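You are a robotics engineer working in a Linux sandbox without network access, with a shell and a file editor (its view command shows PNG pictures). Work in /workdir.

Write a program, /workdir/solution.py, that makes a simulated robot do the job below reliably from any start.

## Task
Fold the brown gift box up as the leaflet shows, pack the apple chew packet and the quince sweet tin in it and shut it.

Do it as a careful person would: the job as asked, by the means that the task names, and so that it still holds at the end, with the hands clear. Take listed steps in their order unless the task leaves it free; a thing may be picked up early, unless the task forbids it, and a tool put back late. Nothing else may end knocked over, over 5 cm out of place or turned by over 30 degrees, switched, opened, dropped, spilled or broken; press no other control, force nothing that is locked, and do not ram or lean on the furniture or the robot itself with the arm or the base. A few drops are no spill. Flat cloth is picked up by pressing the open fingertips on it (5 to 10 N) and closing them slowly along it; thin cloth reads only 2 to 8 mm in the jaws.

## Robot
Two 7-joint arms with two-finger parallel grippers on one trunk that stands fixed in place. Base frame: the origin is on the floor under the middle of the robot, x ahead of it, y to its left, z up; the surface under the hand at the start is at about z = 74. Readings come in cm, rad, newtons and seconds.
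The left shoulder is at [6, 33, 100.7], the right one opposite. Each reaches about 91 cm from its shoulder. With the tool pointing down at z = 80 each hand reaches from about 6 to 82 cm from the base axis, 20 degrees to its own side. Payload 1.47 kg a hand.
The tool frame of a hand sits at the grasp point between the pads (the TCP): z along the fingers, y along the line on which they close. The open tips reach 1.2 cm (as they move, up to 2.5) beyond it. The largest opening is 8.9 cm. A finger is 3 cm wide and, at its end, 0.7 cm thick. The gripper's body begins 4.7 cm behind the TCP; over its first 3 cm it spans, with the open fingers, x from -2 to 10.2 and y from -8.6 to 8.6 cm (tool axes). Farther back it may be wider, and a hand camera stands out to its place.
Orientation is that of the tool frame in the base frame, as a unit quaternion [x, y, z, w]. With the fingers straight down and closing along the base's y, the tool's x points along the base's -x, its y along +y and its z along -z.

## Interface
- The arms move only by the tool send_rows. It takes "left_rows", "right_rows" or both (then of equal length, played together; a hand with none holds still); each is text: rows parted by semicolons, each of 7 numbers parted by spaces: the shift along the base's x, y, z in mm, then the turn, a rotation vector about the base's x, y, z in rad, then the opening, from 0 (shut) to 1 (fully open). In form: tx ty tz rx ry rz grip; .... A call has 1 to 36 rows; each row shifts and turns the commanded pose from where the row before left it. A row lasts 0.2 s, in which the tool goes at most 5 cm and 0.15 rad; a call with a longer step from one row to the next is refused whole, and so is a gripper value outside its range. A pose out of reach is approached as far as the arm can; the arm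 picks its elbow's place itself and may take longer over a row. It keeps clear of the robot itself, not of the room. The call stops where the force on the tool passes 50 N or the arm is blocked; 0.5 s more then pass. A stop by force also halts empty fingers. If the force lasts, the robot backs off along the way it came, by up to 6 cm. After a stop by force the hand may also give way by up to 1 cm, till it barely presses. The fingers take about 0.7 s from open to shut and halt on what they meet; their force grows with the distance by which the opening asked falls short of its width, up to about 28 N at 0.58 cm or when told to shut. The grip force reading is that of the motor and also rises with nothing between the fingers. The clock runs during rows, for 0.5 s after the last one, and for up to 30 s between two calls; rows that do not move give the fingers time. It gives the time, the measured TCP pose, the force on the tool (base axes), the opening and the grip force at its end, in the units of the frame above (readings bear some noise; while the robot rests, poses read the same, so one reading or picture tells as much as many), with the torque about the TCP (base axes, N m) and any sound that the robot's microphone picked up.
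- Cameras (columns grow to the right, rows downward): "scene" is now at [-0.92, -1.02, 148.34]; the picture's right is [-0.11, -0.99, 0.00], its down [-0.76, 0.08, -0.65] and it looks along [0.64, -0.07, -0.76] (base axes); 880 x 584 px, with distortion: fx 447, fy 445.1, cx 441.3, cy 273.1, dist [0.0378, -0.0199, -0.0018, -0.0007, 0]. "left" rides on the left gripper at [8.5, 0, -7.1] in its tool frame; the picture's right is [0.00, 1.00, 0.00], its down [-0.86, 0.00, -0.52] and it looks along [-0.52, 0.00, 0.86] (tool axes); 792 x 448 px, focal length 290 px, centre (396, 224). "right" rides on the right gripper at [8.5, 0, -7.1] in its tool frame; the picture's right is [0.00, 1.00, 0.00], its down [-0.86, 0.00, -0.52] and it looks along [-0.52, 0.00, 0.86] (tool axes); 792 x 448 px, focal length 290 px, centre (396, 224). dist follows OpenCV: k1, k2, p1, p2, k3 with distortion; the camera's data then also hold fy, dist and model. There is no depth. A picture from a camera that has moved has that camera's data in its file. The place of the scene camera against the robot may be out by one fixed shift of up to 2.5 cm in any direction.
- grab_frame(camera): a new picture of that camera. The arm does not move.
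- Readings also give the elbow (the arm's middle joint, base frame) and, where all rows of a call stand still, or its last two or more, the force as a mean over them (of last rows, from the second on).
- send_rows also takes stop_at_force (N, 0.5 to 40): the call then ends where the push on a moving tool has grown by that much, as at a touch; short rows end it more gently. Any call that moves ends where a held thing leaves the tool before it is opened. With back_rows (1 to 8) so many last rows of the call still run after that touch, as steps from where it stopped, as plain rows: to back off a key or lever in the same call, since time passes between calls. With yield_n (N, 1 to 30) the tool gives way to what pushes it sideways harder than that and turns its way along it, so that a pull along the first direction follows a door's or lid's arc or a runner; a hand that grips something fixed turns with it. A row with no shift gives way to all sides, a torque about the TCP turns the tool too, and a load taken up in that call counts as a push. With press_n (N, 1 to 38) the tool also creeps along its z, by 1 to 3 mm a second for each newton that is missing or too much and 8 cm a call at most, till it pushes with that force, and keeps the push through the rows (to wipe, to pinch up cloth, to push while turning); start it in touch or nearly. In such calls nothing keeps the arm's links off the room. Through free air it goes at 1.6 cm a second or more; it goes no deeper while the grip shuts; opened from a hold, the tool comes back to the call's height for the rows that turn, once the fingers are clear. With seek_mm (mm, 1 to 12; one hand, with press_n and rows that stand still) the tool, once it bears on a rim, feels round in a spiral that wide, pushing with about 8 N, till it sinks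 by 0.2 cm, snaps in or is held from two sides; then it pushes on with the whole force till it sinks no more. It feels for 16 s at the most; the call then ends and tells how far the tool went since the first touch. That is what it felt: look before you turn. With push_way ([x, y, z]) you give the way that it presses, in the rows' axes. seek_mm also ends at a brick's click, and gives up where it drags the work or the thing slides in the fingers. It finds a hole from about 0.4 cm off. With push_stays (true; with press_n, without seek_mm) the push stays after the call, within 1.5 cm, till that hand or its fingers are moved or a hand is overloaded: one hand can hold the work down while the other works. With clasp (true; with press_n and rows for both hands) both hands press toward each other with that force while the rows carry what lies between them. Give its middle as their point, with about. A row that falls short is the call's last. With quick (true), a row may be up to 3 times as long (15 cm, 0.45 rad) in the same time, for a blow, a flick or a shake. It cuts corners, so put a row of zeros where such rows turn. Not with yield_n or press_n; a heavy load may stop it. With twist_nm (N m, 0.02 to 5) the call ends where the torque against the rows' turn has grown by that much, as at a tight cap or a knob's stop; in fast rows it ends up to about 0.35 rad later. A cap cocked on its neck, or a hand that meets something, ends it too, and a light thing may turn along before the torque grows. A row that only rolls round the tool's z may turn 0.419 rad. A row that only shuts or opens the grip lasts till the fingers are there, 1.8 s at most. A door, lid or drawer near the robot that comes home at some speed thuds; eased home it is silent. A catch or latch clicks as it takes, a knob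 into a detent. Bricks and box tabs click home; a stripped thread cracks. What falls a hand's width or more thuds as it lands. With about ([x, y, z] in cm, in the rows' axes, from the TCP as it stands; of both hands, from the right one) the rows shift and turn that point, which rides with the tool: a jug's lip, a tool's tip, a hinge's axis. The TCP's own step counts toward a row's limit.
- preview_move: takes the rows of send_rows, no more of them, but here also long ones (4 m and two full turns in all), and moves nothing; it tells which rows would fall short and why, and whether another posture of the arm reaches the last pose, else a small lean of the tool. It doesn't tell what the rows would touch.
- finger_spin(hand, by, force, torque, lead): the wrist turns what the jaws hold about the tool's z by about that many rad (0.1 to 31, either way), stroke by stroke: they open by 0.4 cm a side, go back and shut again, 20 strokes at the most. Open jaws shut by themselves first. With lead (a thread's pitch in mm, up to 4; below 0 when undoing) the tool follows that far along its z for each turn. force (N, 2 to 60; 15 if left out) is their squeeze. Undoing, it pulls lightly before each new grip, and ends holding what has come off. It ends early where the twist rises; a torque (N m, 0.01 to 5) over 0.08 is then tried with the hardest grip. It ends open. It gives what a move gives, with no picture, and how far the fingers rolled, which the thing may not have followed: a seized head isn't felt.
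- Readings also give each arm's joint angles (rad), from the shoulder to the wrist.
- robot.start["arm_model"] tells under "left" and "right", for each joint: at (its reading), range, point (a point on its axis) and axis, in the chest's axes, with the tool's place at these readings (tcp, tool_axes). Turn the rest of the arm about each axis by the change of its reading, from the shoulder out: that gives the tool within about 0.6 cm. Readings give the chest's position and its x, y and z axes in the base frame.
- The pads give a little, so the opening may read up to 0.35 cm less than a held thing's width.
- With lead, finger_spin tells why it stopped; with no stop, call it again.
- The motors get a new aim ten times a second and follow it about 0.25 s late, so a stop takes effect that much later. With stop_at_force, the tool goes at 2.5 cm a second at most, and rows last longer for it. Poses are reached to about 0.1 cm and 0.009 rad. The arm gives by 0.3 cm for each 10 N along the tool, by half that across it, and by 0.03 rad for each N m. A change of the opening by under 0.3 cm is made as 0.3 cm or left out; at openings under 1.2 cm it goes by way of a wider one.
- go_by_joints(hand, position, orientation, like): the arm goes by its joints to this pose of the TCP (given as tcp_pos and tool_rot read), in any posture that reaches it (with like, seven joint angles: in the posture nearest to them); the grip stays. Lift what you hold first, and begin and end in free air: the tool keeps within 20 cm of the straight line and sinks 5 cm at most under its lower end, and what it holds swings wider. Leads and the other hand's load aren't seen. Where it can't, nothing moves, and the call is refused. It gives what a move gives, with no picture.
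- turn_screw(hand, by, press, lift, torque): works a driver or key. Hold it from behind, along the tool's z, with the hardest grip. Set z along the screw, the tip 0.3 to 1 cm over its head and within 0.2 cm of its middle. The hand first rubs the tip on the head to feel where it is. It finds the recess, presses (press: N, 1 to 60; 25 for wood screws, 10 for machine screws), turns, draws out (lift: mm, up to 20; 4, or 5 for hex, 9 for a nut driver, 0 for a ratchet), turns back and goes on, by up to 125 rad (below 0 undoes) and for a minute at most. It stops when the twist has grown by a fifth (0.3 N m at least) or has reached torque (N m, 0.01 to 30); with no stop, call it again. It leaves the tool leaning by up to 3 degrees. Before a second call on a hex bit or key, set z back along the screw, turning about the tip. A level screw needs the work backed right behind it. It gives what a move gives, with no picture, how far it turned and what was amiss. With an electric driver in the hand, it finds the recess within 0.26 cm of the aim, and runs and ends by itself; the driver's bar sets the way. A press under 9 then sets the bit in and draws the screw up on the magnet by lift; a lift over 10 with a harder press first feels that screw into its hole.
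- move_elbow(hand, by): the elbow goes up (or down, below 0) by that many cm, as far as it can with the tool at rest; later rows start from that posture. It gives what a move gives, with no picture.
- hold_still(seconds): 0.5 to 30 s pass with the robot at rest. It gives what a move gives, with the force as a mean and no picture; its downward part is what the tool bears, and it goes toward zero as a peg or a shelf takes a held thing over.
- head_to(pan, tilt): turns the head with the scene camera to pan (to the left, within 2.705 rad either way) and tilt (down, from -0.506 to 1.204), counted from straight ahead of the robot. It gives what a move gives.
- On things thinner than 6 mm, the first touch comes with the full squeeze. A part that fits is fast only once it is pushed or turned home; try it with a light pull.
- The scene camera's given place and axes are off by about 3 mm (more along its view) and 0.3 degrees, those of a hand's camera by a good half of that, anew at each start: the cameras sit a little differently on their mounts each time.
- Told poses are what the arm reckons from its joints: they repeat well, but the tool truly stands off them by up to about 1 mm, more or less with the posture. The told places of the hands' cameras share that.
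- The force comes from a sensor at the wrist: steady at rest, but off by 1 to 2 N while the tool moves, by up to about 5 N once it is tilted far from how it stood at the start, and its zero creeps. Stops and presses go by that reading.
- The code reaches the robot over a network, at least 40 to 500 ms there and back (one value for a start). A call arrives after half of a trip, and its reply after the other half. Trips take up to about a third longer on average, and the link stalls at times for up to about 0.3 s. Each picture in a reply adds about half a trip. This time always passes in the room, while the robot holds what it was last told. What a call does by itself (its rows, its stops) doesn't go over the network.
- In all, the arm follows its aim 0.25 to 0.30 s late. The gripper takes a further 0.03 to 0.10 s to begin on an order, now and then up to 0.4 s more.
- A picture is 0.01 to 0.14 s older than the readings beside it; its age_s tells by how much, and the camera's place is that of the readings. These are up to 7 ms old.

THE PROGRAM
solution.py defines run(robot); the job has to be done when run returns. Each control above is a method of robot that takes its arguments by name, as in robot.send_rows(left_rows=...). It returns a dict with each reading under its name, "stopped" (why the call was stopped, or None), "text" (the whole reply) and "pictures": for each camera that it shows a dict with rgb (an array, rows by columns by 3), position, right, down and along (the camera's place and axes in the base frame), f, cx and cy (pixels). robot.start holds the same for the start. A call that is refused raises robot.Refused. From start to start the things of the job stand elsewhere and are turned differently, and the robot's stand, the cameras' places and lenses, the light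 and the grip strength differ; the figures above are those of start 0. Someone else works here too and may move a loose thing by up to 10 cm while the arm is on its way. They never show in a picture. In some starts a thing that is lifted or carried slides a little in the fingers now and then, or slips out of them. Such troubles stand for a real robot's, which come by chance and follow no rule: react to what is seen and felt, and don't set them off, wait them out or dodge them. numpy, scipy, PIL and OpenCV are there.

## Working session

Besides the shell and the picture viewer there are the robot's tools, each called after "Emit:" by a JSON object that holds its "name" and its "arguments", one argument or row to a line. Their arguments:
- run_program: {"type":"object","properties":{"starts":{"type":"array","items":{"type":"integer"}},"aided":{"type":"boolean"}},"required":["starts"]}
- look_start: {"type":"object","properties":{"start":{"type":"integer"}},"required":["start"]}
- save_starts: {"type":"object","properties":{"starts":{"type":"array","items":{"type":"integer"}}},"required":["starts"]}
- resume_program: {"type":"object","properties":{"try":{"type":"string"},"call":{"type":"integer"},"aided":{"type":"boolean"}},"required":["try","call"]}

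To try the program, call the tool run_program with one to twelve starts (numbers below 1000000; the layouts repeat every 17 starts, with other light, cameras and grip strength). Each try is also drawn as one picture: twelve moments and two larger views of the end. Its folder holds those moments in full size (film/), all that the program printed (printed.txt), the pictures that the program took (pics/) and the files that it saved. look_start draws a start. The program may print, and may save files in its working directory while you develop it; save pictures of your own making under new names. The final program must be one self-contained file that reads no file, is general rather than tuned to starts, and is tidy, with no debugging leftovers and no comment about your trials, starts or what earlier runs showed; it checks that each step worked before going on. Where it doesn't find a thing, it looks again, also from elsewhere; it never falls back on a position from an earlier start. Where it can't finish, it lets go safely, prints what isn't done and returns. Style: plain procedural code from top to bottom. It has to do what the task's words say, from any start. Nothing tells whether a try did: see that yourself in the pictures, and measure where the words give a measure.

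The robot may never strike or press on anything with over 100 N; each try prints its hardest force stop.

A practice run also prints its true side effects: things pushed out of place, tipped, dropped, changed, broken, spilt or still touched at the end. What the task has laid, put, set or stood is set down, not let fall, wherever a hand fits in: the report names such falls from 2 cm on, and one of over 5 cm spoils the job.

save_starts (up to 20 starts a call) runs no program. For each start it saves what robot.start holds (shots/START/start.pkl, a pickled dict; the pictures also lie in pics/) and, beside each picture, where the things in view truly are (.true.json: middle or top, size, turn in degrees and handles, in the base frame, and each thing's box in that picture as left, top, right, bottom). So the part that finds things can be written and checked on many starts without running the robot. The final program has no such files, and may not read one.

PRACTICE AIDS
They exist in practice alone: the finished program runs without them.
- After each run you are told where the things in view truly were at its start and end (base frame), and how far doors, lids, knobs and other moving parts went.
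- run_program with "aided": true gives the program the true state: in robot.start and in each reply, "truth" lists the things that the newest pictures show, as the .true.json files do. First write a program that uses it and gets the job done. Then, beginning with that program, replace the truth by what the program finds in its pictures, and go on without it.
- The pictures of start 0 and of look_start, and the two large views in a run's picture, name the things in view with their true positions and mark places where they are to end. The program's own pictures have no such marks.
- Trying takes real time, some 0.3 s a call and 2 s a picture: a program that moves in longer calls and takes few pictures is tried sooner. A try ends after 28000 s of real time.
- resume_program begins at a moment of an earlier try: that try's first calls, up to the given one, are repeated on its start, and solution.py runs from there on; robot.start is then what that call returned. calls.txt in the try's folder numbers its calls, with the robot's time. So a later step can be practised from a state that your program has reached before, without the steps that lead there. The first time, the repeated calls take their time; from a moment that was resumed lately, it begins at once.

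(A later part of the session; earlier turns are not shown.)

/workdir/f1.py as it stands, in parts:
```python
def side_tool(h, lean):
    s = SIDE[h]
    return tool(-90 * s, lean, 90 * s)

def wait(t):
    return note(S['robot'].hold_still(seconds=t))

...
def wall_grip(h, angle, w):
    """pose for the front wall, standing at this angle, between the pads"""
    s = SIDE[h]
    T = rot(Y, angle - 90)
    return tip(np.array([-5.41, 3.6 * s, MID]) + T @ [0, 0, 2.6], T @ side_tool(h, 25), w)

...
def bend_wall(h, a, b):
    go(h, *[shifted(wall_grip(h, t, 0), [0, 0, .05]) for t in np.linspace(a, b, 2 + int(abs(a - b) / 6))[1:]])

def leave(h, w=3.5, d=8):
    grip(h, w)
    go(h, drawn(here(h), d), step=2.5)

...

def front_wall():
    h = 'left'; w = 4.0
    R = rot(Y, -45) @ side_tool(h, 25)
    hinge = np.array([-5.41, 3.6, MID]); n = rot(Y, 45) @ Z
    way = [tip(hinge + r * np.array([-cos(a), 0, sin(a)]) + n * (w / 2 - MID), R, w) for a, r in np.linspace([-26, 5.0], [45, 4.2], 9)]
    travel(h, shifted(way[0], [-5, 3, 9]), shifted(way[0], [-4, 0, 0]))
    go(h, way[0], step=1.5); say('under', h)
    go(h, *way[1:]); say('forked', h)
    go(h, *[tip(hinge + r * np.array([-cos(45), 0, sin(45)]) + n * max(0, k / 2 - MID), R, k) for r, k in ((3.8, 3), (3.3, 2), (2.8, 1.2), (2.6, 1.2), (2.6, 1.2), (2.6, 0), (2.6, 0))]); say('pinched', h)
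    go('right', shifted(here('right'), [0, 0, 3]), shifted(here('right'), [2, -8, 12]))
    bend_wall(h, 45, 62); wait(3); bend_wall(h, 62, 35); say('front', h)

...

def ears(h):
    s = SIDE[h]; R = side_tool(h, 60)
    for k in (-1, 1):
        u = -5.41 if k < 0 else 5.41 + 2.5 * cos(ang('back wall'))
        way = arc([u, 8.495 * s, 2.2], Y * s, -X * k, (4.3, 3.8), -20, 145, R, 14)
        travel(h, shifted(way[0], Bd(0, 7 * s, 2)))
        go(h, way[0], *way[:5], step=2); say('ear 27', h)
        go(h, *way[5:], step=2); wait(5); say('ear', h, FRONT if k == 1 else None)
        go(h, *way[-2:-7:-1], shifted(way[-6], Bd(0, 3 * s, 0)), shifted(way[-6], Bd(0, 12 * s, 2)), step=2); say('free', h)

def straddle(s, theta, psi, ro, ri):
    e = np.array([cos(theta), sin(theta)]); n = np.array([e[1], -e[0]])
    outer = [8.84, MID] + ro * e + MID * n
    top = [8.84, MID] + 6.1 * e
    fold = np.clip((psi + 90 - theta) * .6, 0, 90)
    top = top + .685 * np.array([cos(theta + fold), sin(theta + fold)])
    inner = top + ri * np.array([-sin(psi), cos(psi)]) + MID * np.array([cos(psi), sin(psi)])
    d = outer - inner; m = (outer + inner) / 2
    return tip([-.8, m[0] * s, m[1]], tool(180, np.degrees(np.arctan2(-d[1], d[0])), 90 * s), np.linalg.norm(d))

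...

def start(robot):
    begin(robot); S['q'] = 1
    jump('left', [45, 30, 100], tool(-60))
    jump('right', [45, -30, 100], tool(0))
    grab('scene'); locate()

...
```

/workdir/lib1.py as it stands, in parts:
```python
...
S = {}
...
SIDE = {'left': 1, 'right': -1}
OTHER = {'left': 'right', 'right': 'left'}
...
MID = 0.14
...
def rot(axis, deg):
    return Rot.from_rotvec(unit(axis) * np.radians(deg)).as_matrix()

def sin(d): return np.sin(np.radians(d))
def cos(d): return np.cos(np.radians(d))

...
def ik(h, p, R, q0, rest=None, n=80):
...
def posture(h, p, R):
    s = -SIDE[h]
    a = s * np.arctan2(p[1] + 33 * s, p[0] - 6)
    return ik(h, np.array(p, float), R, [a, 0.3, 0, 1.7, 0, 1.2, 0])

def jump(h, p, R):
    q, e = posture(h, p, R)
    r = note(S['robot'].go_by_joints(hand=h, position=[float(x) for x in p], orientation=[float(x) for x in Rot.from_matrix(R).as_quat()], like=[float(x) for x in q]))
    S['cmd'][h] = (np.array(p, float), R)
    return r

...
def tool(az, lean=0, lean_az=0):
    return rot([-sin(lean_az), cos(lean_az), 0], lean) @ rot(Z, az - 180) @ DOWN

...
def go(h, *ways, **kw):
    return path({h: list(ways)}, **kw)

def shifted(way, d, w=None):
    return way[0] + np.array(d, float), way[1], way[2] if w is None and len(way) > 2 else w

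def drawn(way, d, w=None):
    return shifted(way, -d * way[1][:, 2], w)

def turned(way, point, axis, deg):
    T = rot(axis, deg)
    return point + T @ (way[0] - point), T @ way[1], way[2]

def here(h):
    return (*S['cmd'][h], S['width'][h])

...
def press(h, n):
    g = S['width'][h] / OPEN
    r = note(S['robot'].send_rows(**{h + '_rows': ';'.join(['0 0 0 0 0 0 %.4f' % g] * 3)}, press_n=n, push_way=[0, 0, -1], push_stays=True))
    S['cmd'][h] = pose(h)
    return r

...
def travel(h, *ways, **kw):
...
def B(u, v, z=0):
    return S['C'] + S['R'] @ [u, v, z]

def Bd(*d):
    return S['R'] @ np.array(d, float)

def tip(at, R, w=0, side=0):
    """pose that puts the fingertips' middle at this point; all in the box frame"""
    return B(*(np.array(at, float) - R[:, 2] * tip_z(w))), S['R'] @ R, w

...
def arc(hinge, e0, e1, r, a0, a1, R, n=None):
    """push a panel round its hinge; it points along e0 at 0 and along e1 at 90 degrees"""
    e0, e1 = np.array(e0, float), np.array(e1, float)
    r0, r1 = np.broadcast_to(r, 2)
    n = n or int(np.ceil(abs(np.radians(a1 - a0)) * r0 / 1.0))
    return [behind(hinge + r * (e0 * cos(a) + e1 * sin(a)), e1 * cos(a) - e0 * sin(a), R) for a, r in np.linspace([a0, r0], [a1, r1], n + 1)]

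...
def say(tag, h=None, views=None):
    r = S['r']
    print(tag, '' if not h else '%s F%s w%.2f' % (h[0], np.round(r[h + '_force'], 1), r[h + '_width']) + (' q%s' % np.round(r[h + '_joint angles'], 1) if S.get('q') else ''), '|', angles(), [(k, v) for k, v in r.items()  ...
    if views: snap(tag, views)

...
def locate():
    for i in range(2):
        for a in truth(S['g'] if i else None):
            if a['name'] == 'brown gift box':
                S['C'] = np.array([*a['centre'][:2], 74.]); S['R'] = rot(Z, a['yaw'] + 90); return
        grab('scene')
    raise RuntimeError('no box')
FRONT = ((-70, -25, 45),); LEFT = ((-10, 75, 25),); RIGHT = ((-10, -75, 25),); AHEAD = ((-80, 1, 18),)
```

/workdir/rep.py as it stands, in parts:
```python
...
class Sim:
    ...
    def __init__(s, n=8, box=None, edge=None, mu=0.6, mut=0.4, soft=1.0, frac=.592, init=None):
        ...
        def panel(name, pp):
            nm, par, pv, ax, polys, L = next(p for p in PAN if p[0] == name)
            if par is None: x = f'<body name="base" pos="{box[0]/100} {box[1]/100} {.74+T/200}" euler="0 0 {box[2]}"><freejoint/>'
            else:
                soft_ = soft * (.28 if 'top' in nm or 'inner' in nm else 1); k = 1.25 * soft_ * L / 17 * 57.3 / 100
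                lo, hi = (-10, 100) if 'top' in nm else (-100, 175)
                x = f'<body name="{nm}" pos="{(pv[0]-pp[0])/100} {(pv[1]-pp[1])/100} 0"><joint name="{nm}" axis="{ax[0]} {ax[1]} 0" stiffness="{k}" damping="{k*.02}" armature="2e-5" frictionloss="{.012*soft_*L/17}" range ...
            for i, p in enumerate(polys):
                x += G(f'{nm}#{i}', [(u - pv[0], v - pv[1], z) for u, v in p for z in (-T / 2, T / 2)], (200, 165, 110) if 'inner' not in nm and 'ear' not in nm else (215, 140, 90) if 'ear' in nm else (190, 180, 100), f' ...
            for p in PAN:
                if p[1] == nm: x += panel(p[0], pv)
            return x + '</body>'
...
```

```bash
cd /workdir
python - <<'E'
s=open('rep.py').read()
s=s.replace("soft_ = soft * (.28 if 'top' in nm or 'inner' in nm else 1)","soft_ = soft")
s=s.replace('density="170"','density="220"')
open('rep.py','w').write(s)

s=open('lib1.py').read()
s=s.replace("""def jump(h, p, R):
    q, e = posture(h, p, R)
""","""def jump(h, p, R, seed=None):
    q, e = posture(h, p, R) if seed is None else ik(h, np.array(p, float), R, seed)
    if S.get('q'): print('   jump', h, q, '%.3f' % e)
""")
open('lib1.py','w').write(s)

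s=open('f1.py').read()
a=s.index('def front_wall'); b=s.index('def ears')
s=s[:a]+'''def fork(h, angle):
    """way of the open jaws that lifts the front wall from this angle to 45 degrees"""
    s = SIDE[h]; w = 4.0
    R = rot(Y, -45) @ side_tool(h, 25)
    hinge = np.array([-5.41, 3.6 * s, MID]); n = rot(Y, 45) @ Z
    return [tip(hinge + r * np.array([-cos(a), 0, sin(a)]) + n * (w / 2 - MID), R, w) for a, r in np.linspace([angle, 5.0], [45, 4.2], 9)]

def pinch45(h):
    w = wall_grip(h, 45, 0); n = S['R'] @ rot(Y, 45) @ Z
    go(h, *[shifted(drawn(w, d), n * max(0, k / 2 - MID), k) for d, k in ((1.3, 3), (.7, 2), (.2, 1.2), (0, 1.2), (0, 1.2), (0, 0), (0, 0))]); say('pinched', h)

def front_wall(x):
    h = 'left'; way = fork(h, -26)
    a = shifted(way[0], [-2, 5, 12], 4)
    jump(h, *a[:2], [-.4, .8, 1., 2.6, -2.7, 1., 1.2]); say('jumped', h)
    travel(h, shifted(way[0], [-3, 0, 1]))
    go(h, way[0], step=1.5); say('under', h)
    go(h, *way[1:]); say('forked', h)
    pinch45(h)
    go('right', shifted(here('right'), [0, 0, 3]), shifted(here('right'), [2, -8, 12]))
    S['C'] = np.array([x, 0, 74]); S['R'] = np.eye(3)
    go(h, shifted(wall_grip(h, 45, 0), [0, 0, .15]), step=1.5)
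    bend_wall(h, 45, 66); wait(3); bend_wall(h, 66, 45); say('front', h)
    leave(h, 3.2, 7)

def back_wall():
    R = side_tool('right', 60)
    locate()
    w0 = tip([17.3, -10.4, 2.5], R)
    travel('right', shifted(w0, Bd(0, -8, 10)), shifted(w0, Bd(0, -6, 1)))
    way = [tip([-5.41 - 4.3 * cos(a) + 1.5, 2, .33 + 4.3 * sin(a)], tool(180), 5) for a in (48, 36, 24, 12, 0)]
    travel('left', shifted(here('left'), [0, 0, 4]), shifted(way[0], [0, 0, 5]))
    go('left', *way, step=1); say('tilted', 'left', RIGHT)
    go('right', w0); say('under', 'right')
    go('left', *way[::-1], shifted(way[0], [0, 0, 3]), step=1); say('rests', 'right', RIGHT)
    b = tip([.3, 2, .28 + .63], tool(180, 25, 180), 5)
    travel('left', shifted(b, [0, 0, 7]), shifted(b, [0, 0, 3.5]))
    go('left', shifted(b, [0, 0, .2]), step=.7)
    press('left', 18); say('pressed', 'left')
    locate()
    A = lambda a, b: arc([5.41, -10.4, MID], X, Z, 12.3, a, b, R)
    go('right', *A(22, 102)); say('back', 'right', LEFT); wait(2)
    go('right', *A(102, 45)); say('free', 'right')
    go('left', shifted(here('left'), [-1, 0, 4]), shifted(here('left'), [-4, 0, 12]))
    locate()
    way = fork('left', 10)
    travel('left', drawn(way[4], 8))
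    go('left', *way[4:], step=2); say('forked', 'left', RIGHT)
    pinch45('left')
    way = arc([5.41, -9.6, MID], X, Z, (12, 9.5), 45, 143, R, 16)
    go('right', *way[:12]); say('111', 'right', LEFT)
    go('right', *way[12:]); wait(7); say('over', 'right', LEFT)
    go('right', *way[:3:-1], shifted(way[4], [0, -8, 0])); say('free', 'right')
    bend_wall('left', 45, 125); wait(6); say('over', 'left', RIGHT)
    bend_wall('left', 125, 90); say('back', 'left')

'''+s[b:]
a=s.index('def straddle'); b=s.index('def start')
s=s[:a]+'''def jaws(s, at, lean, w):
    """the inner fingertip's pad at this place (v, z), the other one further out and lower"""
    m = np.array(at) + w / 2 * np.array([cos(lean), -sin(lean)])
    return tip([-.8, m[0] * s, m[1]], tool(180, lean, 90 * s), w)

def scoop(s, theta, lean, w):
    e = np.array([cos(theta), sin(theta)]); n = np.array([e[1], -e[0]])
    back = np.array([sin(lean), cos(lean)]); up = np.array([-back[1], back[0]])
    if theta < 90 - lean: return jaws(s, [8.84, MID] + 12.75 * e - 2.3 * back - 1.4 * up, lean, w)
    d = max(-(p @ n) for p in (0 * up, .47 * up, 1.25 * up + .7 * back))
    return jaws(s, [8.84, MID] + 10.5 * e + (d + MID) * n, lean, w)

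def straddle(s, psi, ro, ri, lean=None):
    fold = np.clip(psi * .6, 0, 90)
    top = np.array([8.84 - .685 * sin(fold), MID + 6.1 + .685 * cos(fold)])
    inner = top + ri * np.array([-sin(psi), cos(psi)]) + MID * np.array([cos(psi), sin(psi)])
    d = [8.84 + MID, MID + ro] - inner
    return jaws(s, inner, lean or np.degrees(np.arctan2(-d[1], d[0])), np.linalg.norm(d))

def chain(h):
    s = SIDE[h]; o = OTHER[h]
    held = here(o)
    w0 = tip([-.8, 19.2 * s, 1.1], tool(180, 48, 90 * s))
    travel(h, shifted(w0, Bd(0, 7 * s, 10)), shifted(w0, Bd(0, 5 * s, .5)))
    go(o, turned(held, B(0, -11 * s, 0), Bd(1, 0, 0), 11 * s), turn=.04); say('rolled', o)
    go(h, w0, step=2); say('under', h, AHEAD)
    go(o, held, turn=.04); say('rests', h, AHEAD)
    way = [scoop(s, *k) for k in ((20, 48, 0), (30, 50, 0), (40, 53, 0), (50, 56, 0), (60, 60, 1.5), (70, 60, 3), (80, 60, 4.5), (90, 60, 5))]
    go(h, *way[:4], step=1.5); say('50', h, AHEAD)
    go(h, *way[4:], step=1.5); say('up', h, AHEAD)
    way = [straddle(s, *k) for k in ((15, 5, 3.6, 60), (30, 5, 3.6, 60), (45, 4.7, 3.7, 60), (60, 4.4, 3.9), (75, 4.1, 4.1), (90, 3.7, 4.3), (105, 3.3, 4.3), (120, 2.8, 4.3), (135, 2.4, 4.3), (150, 2, 4.3), (165, 1.85, 4.3), (180, 1.8, 4.3))]
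    go(h, *way[:3], turn=.06, step=1); say('45', h, AHEAD)
    go(h, *way[3:6], turn=.06); say('level', h, AHEAD)
    go(h, *way[6:9], turn=.06); say('135', h)
    go(h, way[9], turn=.06); say('150', h)
    go(h, way[10], turn=.06); say('165', h)
    go(h, shifted(way[-1], [0, 0, 0], 0)); say('shut', h); wait(3); say('pinched', h, FRONT)

'''+s[b:]
s=s.replace("    front_wall()\n    back_wall(54)","    front_wall(54)\n    back_wall()")
open('f1.py','w').write(s)
E
cat lib1.py f1.py > solution.py && python rep.py 8 2>&1 | cut -c1-220 | sed 's/ q\[[^]]*\]//'
```

```text
   jump left [ 0.08 -0.28  0.    2.24  0.    1.19 -0.97] 0.000
   jump right [ 0.08 -0.28 -0.    2.24 -0.    1.19  0.08] 0.000
pressed r F[-1.3  0.   9. ] w7.52 | box [55.8, -1.7, 74.14] 0.0 t0 
dragged r F[ 3.8 -0.8  9. ] w7.54 | box [48.77, -0.2, 74.14] -0.7 t0 
dragged r F[ 3.8 -0.7  9. ] w7.54 | box [47.75, -0.02, 74.14] -0.3 t0 
dragged r F[ 2.5 -0.6 15. ] w7.56 | box [47.75, -0.02, 74.14] -0.3 t0 
   jump left [-1.44  1.19  1.71  2.98 -2.32  0.87  0.28] 0.000
jumped l F[-0.  0. -0.] w8.89 | box [47.75, -0.02, 74.14] -0.3 t0 
under l F[-0.8  0.   1.3] w4.01 | box [47.75, -0.02, 74.14] -0.3 t0 
forked l F[-4.4 -0.3 -1.3] w4.05 | box [47.76, -0.01, 74.15] -0.4 t0 FW=44 
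pinched l F[ 4.9 -0.3  6.8] w0.26 | box [48.07, 0.01, 74.14] -1.1 t0 FW=44 
  [rep] call 16 HITS left>reach
  [rep] call 17 HITS left>reach
  [rep] call 19 HITS left>reach
front l F[0.1 0.1 3.6] w0.27 | box [54.15, 0.14, 74.15] -0.1 t0 FW=45 
  [rep] call 20 HITS left>reach
  [rep] call 21 HITS left>reach
   off right [-0.11  0.02 -0.6 ] 0.4
tilted l F[-0.6  0.   1.6] w5.01 | box [53.71, 0.13, 76.39] -0.1 t24 FW=25 
under r F[ 0.  0. -0.] w-0.17 | box [53.73, 0.13, 76.37] -0.1 t24 FW=25 BW=-2 
rests r F[ 0.1 -0.1 -0.3] w-0.17 | box [54.05, 0.13, 75.47] -0.1 t14 FW=34 
pressed l F[ 4.6  0.9 18. ] w5.03 | box [54.18, 0.16, 74.15] 0.1 t0 FW=34 BW=16 lid=7 Rwing=14 
back r F[ 1.5 -0.4 -0.3] w-0.18 | box [54.15, 0.15, 74.15] 0.0 t0 FW=35 BW=93 lid=9 Rwing=13 
free r F[ 0.  0. -0.] w-0.17 | box [54.14, 0.15, 74.14] 0.0 t0 FW=35 BW=49 Rwing=6 
   off left [ 0.01 -0.02 -0.66] 0.1
  [rep] call 35 HITS left>reach
forked l F[-0.3  0.1 -0.1] w4.01 | box [54.39, 0.24, 74.4] -0.5 t3 FW=37 BW=50 Rwing=6 
  [rep] call 36 HITS left>reach
pinched l F[ 2.  -1.   7.1] w0.27 | box [54.39, 0.71, 74.15] -0.9 t0 FW=44 BW=48 Rwing=6 
  [rep] call 37 HITS right-1:bracket>right lid wing right-1:link>right lid wing
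111 r F[ 1.4 -0.2  0.4] w-0.18 | box [54.32, 0.78, 74.21] -0.7 t1 FW=45 BW=105 lid=6 Rwing=12 
over r F[ 1.8 -0.9  2.7] w-0.18 | box [54.24, 0.76, 74.15] -0.8 t0 FW=45 BW=130 lid=10 Lbe=-4 Rbe=-4 Rwing=23 
free r F[ 0. -0.  0.] w-0.17 | box [54.3, 0.85, 74.15] -0.2 t0 FW=45 BW=77 Rwing=7 
  [rep] call 41 HITS left>reach
over l F[-0.7  0.   3.5] w0.27 | box [54.06, 0.88, 74.15] 0.1 t0 FW=125 BW=74 Rwing=6 
  [rep] call 43 HITS left>reach
back l F[-0.4  0.1  3.4] w0.27 | box [54.14, 0.89, 74.14] 0.0 t0 FW=90 BW=74 Rwing=6 
ear 27 r F[-1.3 -0.2  0.1] w-0.18 | box [54.21, 0.93, 74.15] 0.4 t0 FW=90 BW=74 Rfe=16 Rwing=6 
ear r F[ 1.1 -0.7 -0.1] w-0.18 | box [54.11, 0.9, 74.15] -0.2 t0 FW=90 BW=74 Rfe=134 Rwing=6 
free r F[-0. -0.  0.] w-0.17 | box [54.15, 0.9, 74.15] 0.0 t0 FW=90 BW=74 Rfe=82 Rwing=6 
ear 27 r F[ 1.  -0.3  0.1] w-0.18 | box [54.09, 0.87, 74.14] -0.3 t0 FW=90 BW=85 Rfe=81 Rbe=11 Rwing=6 
ear r F[-0.4 -1.   0.5] w-0.18 | box [54.17, 0.96, 74.15] 0.2 t0 FW=90 BW=71 Rfe=80 Rbe=131 Rwing=6 
free r F[-0. -0.  0.] w-0.17 | box [54.15, 0.92, 74.15] 0.0 t0 FW=90 BW=73 Rfe=80 Rbe=80 Rwing=6 
let go  | box [54.17, 0.92, 74.15] 0.0 t0 FW=76 BW=73 Rfe=79 Rbe=80 Rwing=6 
ear 27 l F[-1.5  0.3  0.1] w-0.18 | box [54.26, 0.85, 74.15] -0.5 t0 FW=90 BW=73 Lfe=23 Rfe=78 Rbe=78 Rwing=6 
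ear l F[ 1.1  0.4 -0. ] w-0.18 | box [54.13, 0.9, 74.15] 0.2 t0 FW=90 BW=73 Lfe=142 Rfe=78 Rbe=77 Rwing=6 
free l F[-0.  0.  0.] w-0.17 | box [54.18, 0.89, 74.15] 0.0 t0 FW=90 BW=74 Lfe=86 Rfe=78 Rbe=77 Rwing=6 
  [rep] call 67 HITS left>reach
  [rep] call 68 HITS left>reach
ear 27 l F[ 1.2  0.5 -0.4] w-0.18 | box [54.11, 0.91, 74.14] 0.4 t0 FW=90 BW=87 Lfe=85 Lbe=18 Rfe=78 Rbe=77 Rwing=6 
ear l F[-0.5  0.7  0.6] w-0.18 | box [54.21, 0.83, 74.15] -0.2 t0 FW=90 BW=66 Lfe=84 Lbe=136 Rfe=78 Rbe=76 Rwing=6 
free l F[-0.  0.  0.] w-0.17 | box [54.18, 0.86, 74.15] 0.0 t0 FW=90 BW=72 Lfe=84 Lbe=83 Rfe=78 Rbe=76 Rwing=6 
rolled r F[0.  0.1 0.3] w0.27 | box [54.18, 0.61, 76.09] 0.1 t10 FW=89 BW=73 Lfe=83 Lbe=82 Rfe=77 Rbe=76 Rwing=6 Rout=8 
under l F[ 0. -0. -0.] w-0.17 | box [54.18, 0.59, 76.04] 0.2 t10 FW=89 BW=73 Lfe=83 Lbe=82 Rfe=77 Rbe=76 Rwing=6 Rout=7 
rests l F[ 0.1  1.1 -0.5] w-0.18 | box [54.18, 0.8, 74.16] -0.1 t0 FW=90 BW=73 Lfe=83 Lbe=82 Lout=12 Ltop=7 Lin=6 Rfe=77 Rbe=76 Rwing=6 
50 l F[-0.   1.  -0.8] w-0.18 | box [54.19, 0.84, 74.22] -0.1 t0 FW=90 BW=73 Lfe=86 Lbe=82 Lout=40 Ltop=9 Lin=8 Rfe=77 Rbe=76 Rwing=6 
up l F[0.  1.1 0.5] w5.01 | box [54.18, 0.81, 74.16] -0.1 t0 FW=90 BW=73 Lfe=89 Lbe=87 Lout=84 Ltop=7 Lin=6 Rfe=77 Rbe=76 Rwing=6 
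45 l F[-0.1  1.9  2.6] w5.61 | box [54.19, 0.78, 74.15] -0.1 t0 FW=90 BW=73 Lfe=90 Lbe=92 Lout=91 Ltop=23 Lin=17 Rfe=77 Rbe=76 Rwing=6 
level l F[-0.3  1.6  3.2] w5.82 | box [54.2, 0.75, 74.15] -0.2 t0 FW=90 BW=73 Lfe=90 Lbe=98 Lout=91 Ltop=59 Lin=27 Rfe=77 Rbe=76 Rwing=6 
135 l F[-0.2 -0.6  2.9] w4.08 | box [54.17, 0.82, 74.15] 0.0 t0 FW=90 BW=73 Lfe=89 Lbe=88 Lout=88 Ltop=55 Lin=81 Rfe=77 Rbe=76 Rwing=6 
150 l F[-0.3 -2.   3.5] w3.17 | box [54.17, 0.84, 74.15] 0.1 t0 FW=90 BW=73 Lfe=89 Lbe=89 Lout=89 Ltop=49 Lin=101 Rfe=77 Rbe=76 Rwing=6 
165 l F[-0.4 -6.5  9. ] w2.40 | box [54.18, 0.89, 74.14] 0.1 t0 FW=90 BW=74 Lfe=89 Lbe=89 Lout=89 Ltop=45 Lin=114 Rfe=77 Rbe=76 Rwing=6 
shut l F[ -1.5 -15.2  11.3] w2.18 | box [54.18, 1.12, 74.14] 0.3 t0 FW=90 BW=74 Lfe=89 Lbe=89 Lout=89 Ltop=45 Lin=117 Rfe=77 Rbe=76 Rwing=6 
pinched l F[-1.  -7.8  9.7] w1.83 | box [54.18, 1.13, 74.14] 0.3 t0 FW=90 BW=76 Lfe=89 Lbe=89 Lout=89 Ltop=48 Lin=118 Rfe=77 Rbe=76 Rwing=6 
  [rep] call 88 HITS right>j7
rolled l F[-0.   0.  -0.6] w0.85 | box [54.15, 1.09, 76.1] 0.0 t11 FW=87 BW=81 Lfe=90 Lbe=90 Lout=90 Ltop=58 Lin=122 Rfe=77 Rbe=76 Rwing=6 
under r F[ 0.  0. -0.] w-0.17 | box [54.14, 1.09, 76.1] -0.1 t11 FW=87 BW=81 Lfe=90 Lbe=90 Lout=90 Ltop=58 Lin=122 Rfe=77 Rbe=76 Rwing=6 
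  [rep] call 91 HITS right1:link>right inner wall right1:bracket>right inner wall
rests r F[ 0.  -1.  -0.5] w-0.18 | box [54.15, 0.88, 74.21] 0.0 t0 FW=87 BW=81 Lfe=90 Lbe=90 Lout=90 Ltop=57 Lin=122 Rfe=77 Rbe=76 Rwing=6 Rout=12 Rtop=7 Rin=6 
50 r F[-0.  -1.3 -0.5] w-0.18 | box [54.15, 0.87, 74.23] 0.0 t1 FW=85 BW=81 Lfe=90 Lbe=90 Lout=90 Ltop=58 Lin=122 Rfe=80 Rbe=76 Rwing=6 Rout=40 Rtop=10 Rin=9 
up r F[-0.  -1.1  0.5] w5.01 | box [54.15, 0.89, 74.16] 0.0 t0 FW=84 BW=81 Lfe=90 Lbe=90 Lout=90 Ltop=58 Lin=122 Rfe=88 Rbe=88 Rwing=6 Rout=84 Rtop=7 Rin=6 
45 r F[-0.  -2.7  1.6] w5.60 | box [54.15, 0.94, 74.14] 0.0 t0 FW=84 BW=81 Lfe=90 Lbe=90 Lout=90 Ltop=58 Lin=122 Rfe=90 Rbe=90 Rwing=6 Rout=91 Rtop=25 Rin=17 
level r F[-0.  -1.2  3. ] w5.82 | box [54.16, 0.93, 74.14] 0.0 t0 FW=84 BW=81 Lfe=90 Lbe=90 Lout=90 Ltop=58 Lin=122 Rfe=90 Rbe=92 Rwing=6 Rout=91 Rtop=64 Rin=22 
  [rep] call 96 HITS right>j7
135 r F[ 0.  -1.1  4.4] w4.10 | box [54.16, 0.92, 74.14] 0.0 t0 FW=84 BW=82 Lfe=90 Lbe=90 Lout=90 Ltop=55 Lin=124 Rfe=89 Rbe=89 Rwing=6 Rout=88 Rtop=83 Rin=50 
  [rep] call 97 HITS right>j7
150 r F[-0.  -0.3  4.2] w3.18 | box [54.16, 0.95, 74.14] 0.0 t0 FW=84 BW=83 Lfe=90 Lbe=90 Lout=91 Ltop=54 Lin=125 Rfe=89 Rbe=89 Rwing=6 Rout=88 Rtop=86 Rin=63 
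165 r F[-0.  -0.1  3.4] w2.13 | box [54.16, 0.94, 74.14] 0.0 t0 FW=84 BW=83 Lfe=90 Lbe=90 Lout=91 Ltop=54 Lin=125 Rfe=89 Rbe=89 Rwing=6 Rout=89 Rtop=85 Rin=79 
shut r F[-0.1 -1.2  4.5] w0.93 | box [54.16, 0.96, 74.14] 0.0 t0 FW=84 BW=83 Lfe=90 Lbe=90 Lout=91 Ltop=54 Lin=125 Rfe=89 Rbe=89 Rwing=6 Rout=89 Rtop=81 Rin=100 
pinched r F[-0.1 -1.6  3.6] w0.92 | box [54.16, 0.94, 74.14] 0.0 t0 FW=83 BW=83 Lfe=90 Lbe=90 Lout=91 Ltop=54 Lin=126 Rfe=89 Rbe=89 Rwing=6 Rout=90 Rtop=78 Rin=102 
end  | box [54.15, -1.41, 78.45] 0.0 t24 FW=82 BW=82 Lfe=85 Lbe=83 Lout=55 Ltop=34 Lin=78 Rfe=89 Rbe=89 Rwing=6 Rout=88 Rtop=65 Rin=92 
sim 209 s in 96 s
```

```bash
cd /workdir && sed -i "s/bend_wall('left', 125, 90); say('back', 'left')/bend_wall('left', 125, 90); say('back', 'left'); locate()/" f1.py && cat lib1.py f1.py > solution.py
```

```text
(no output)
```

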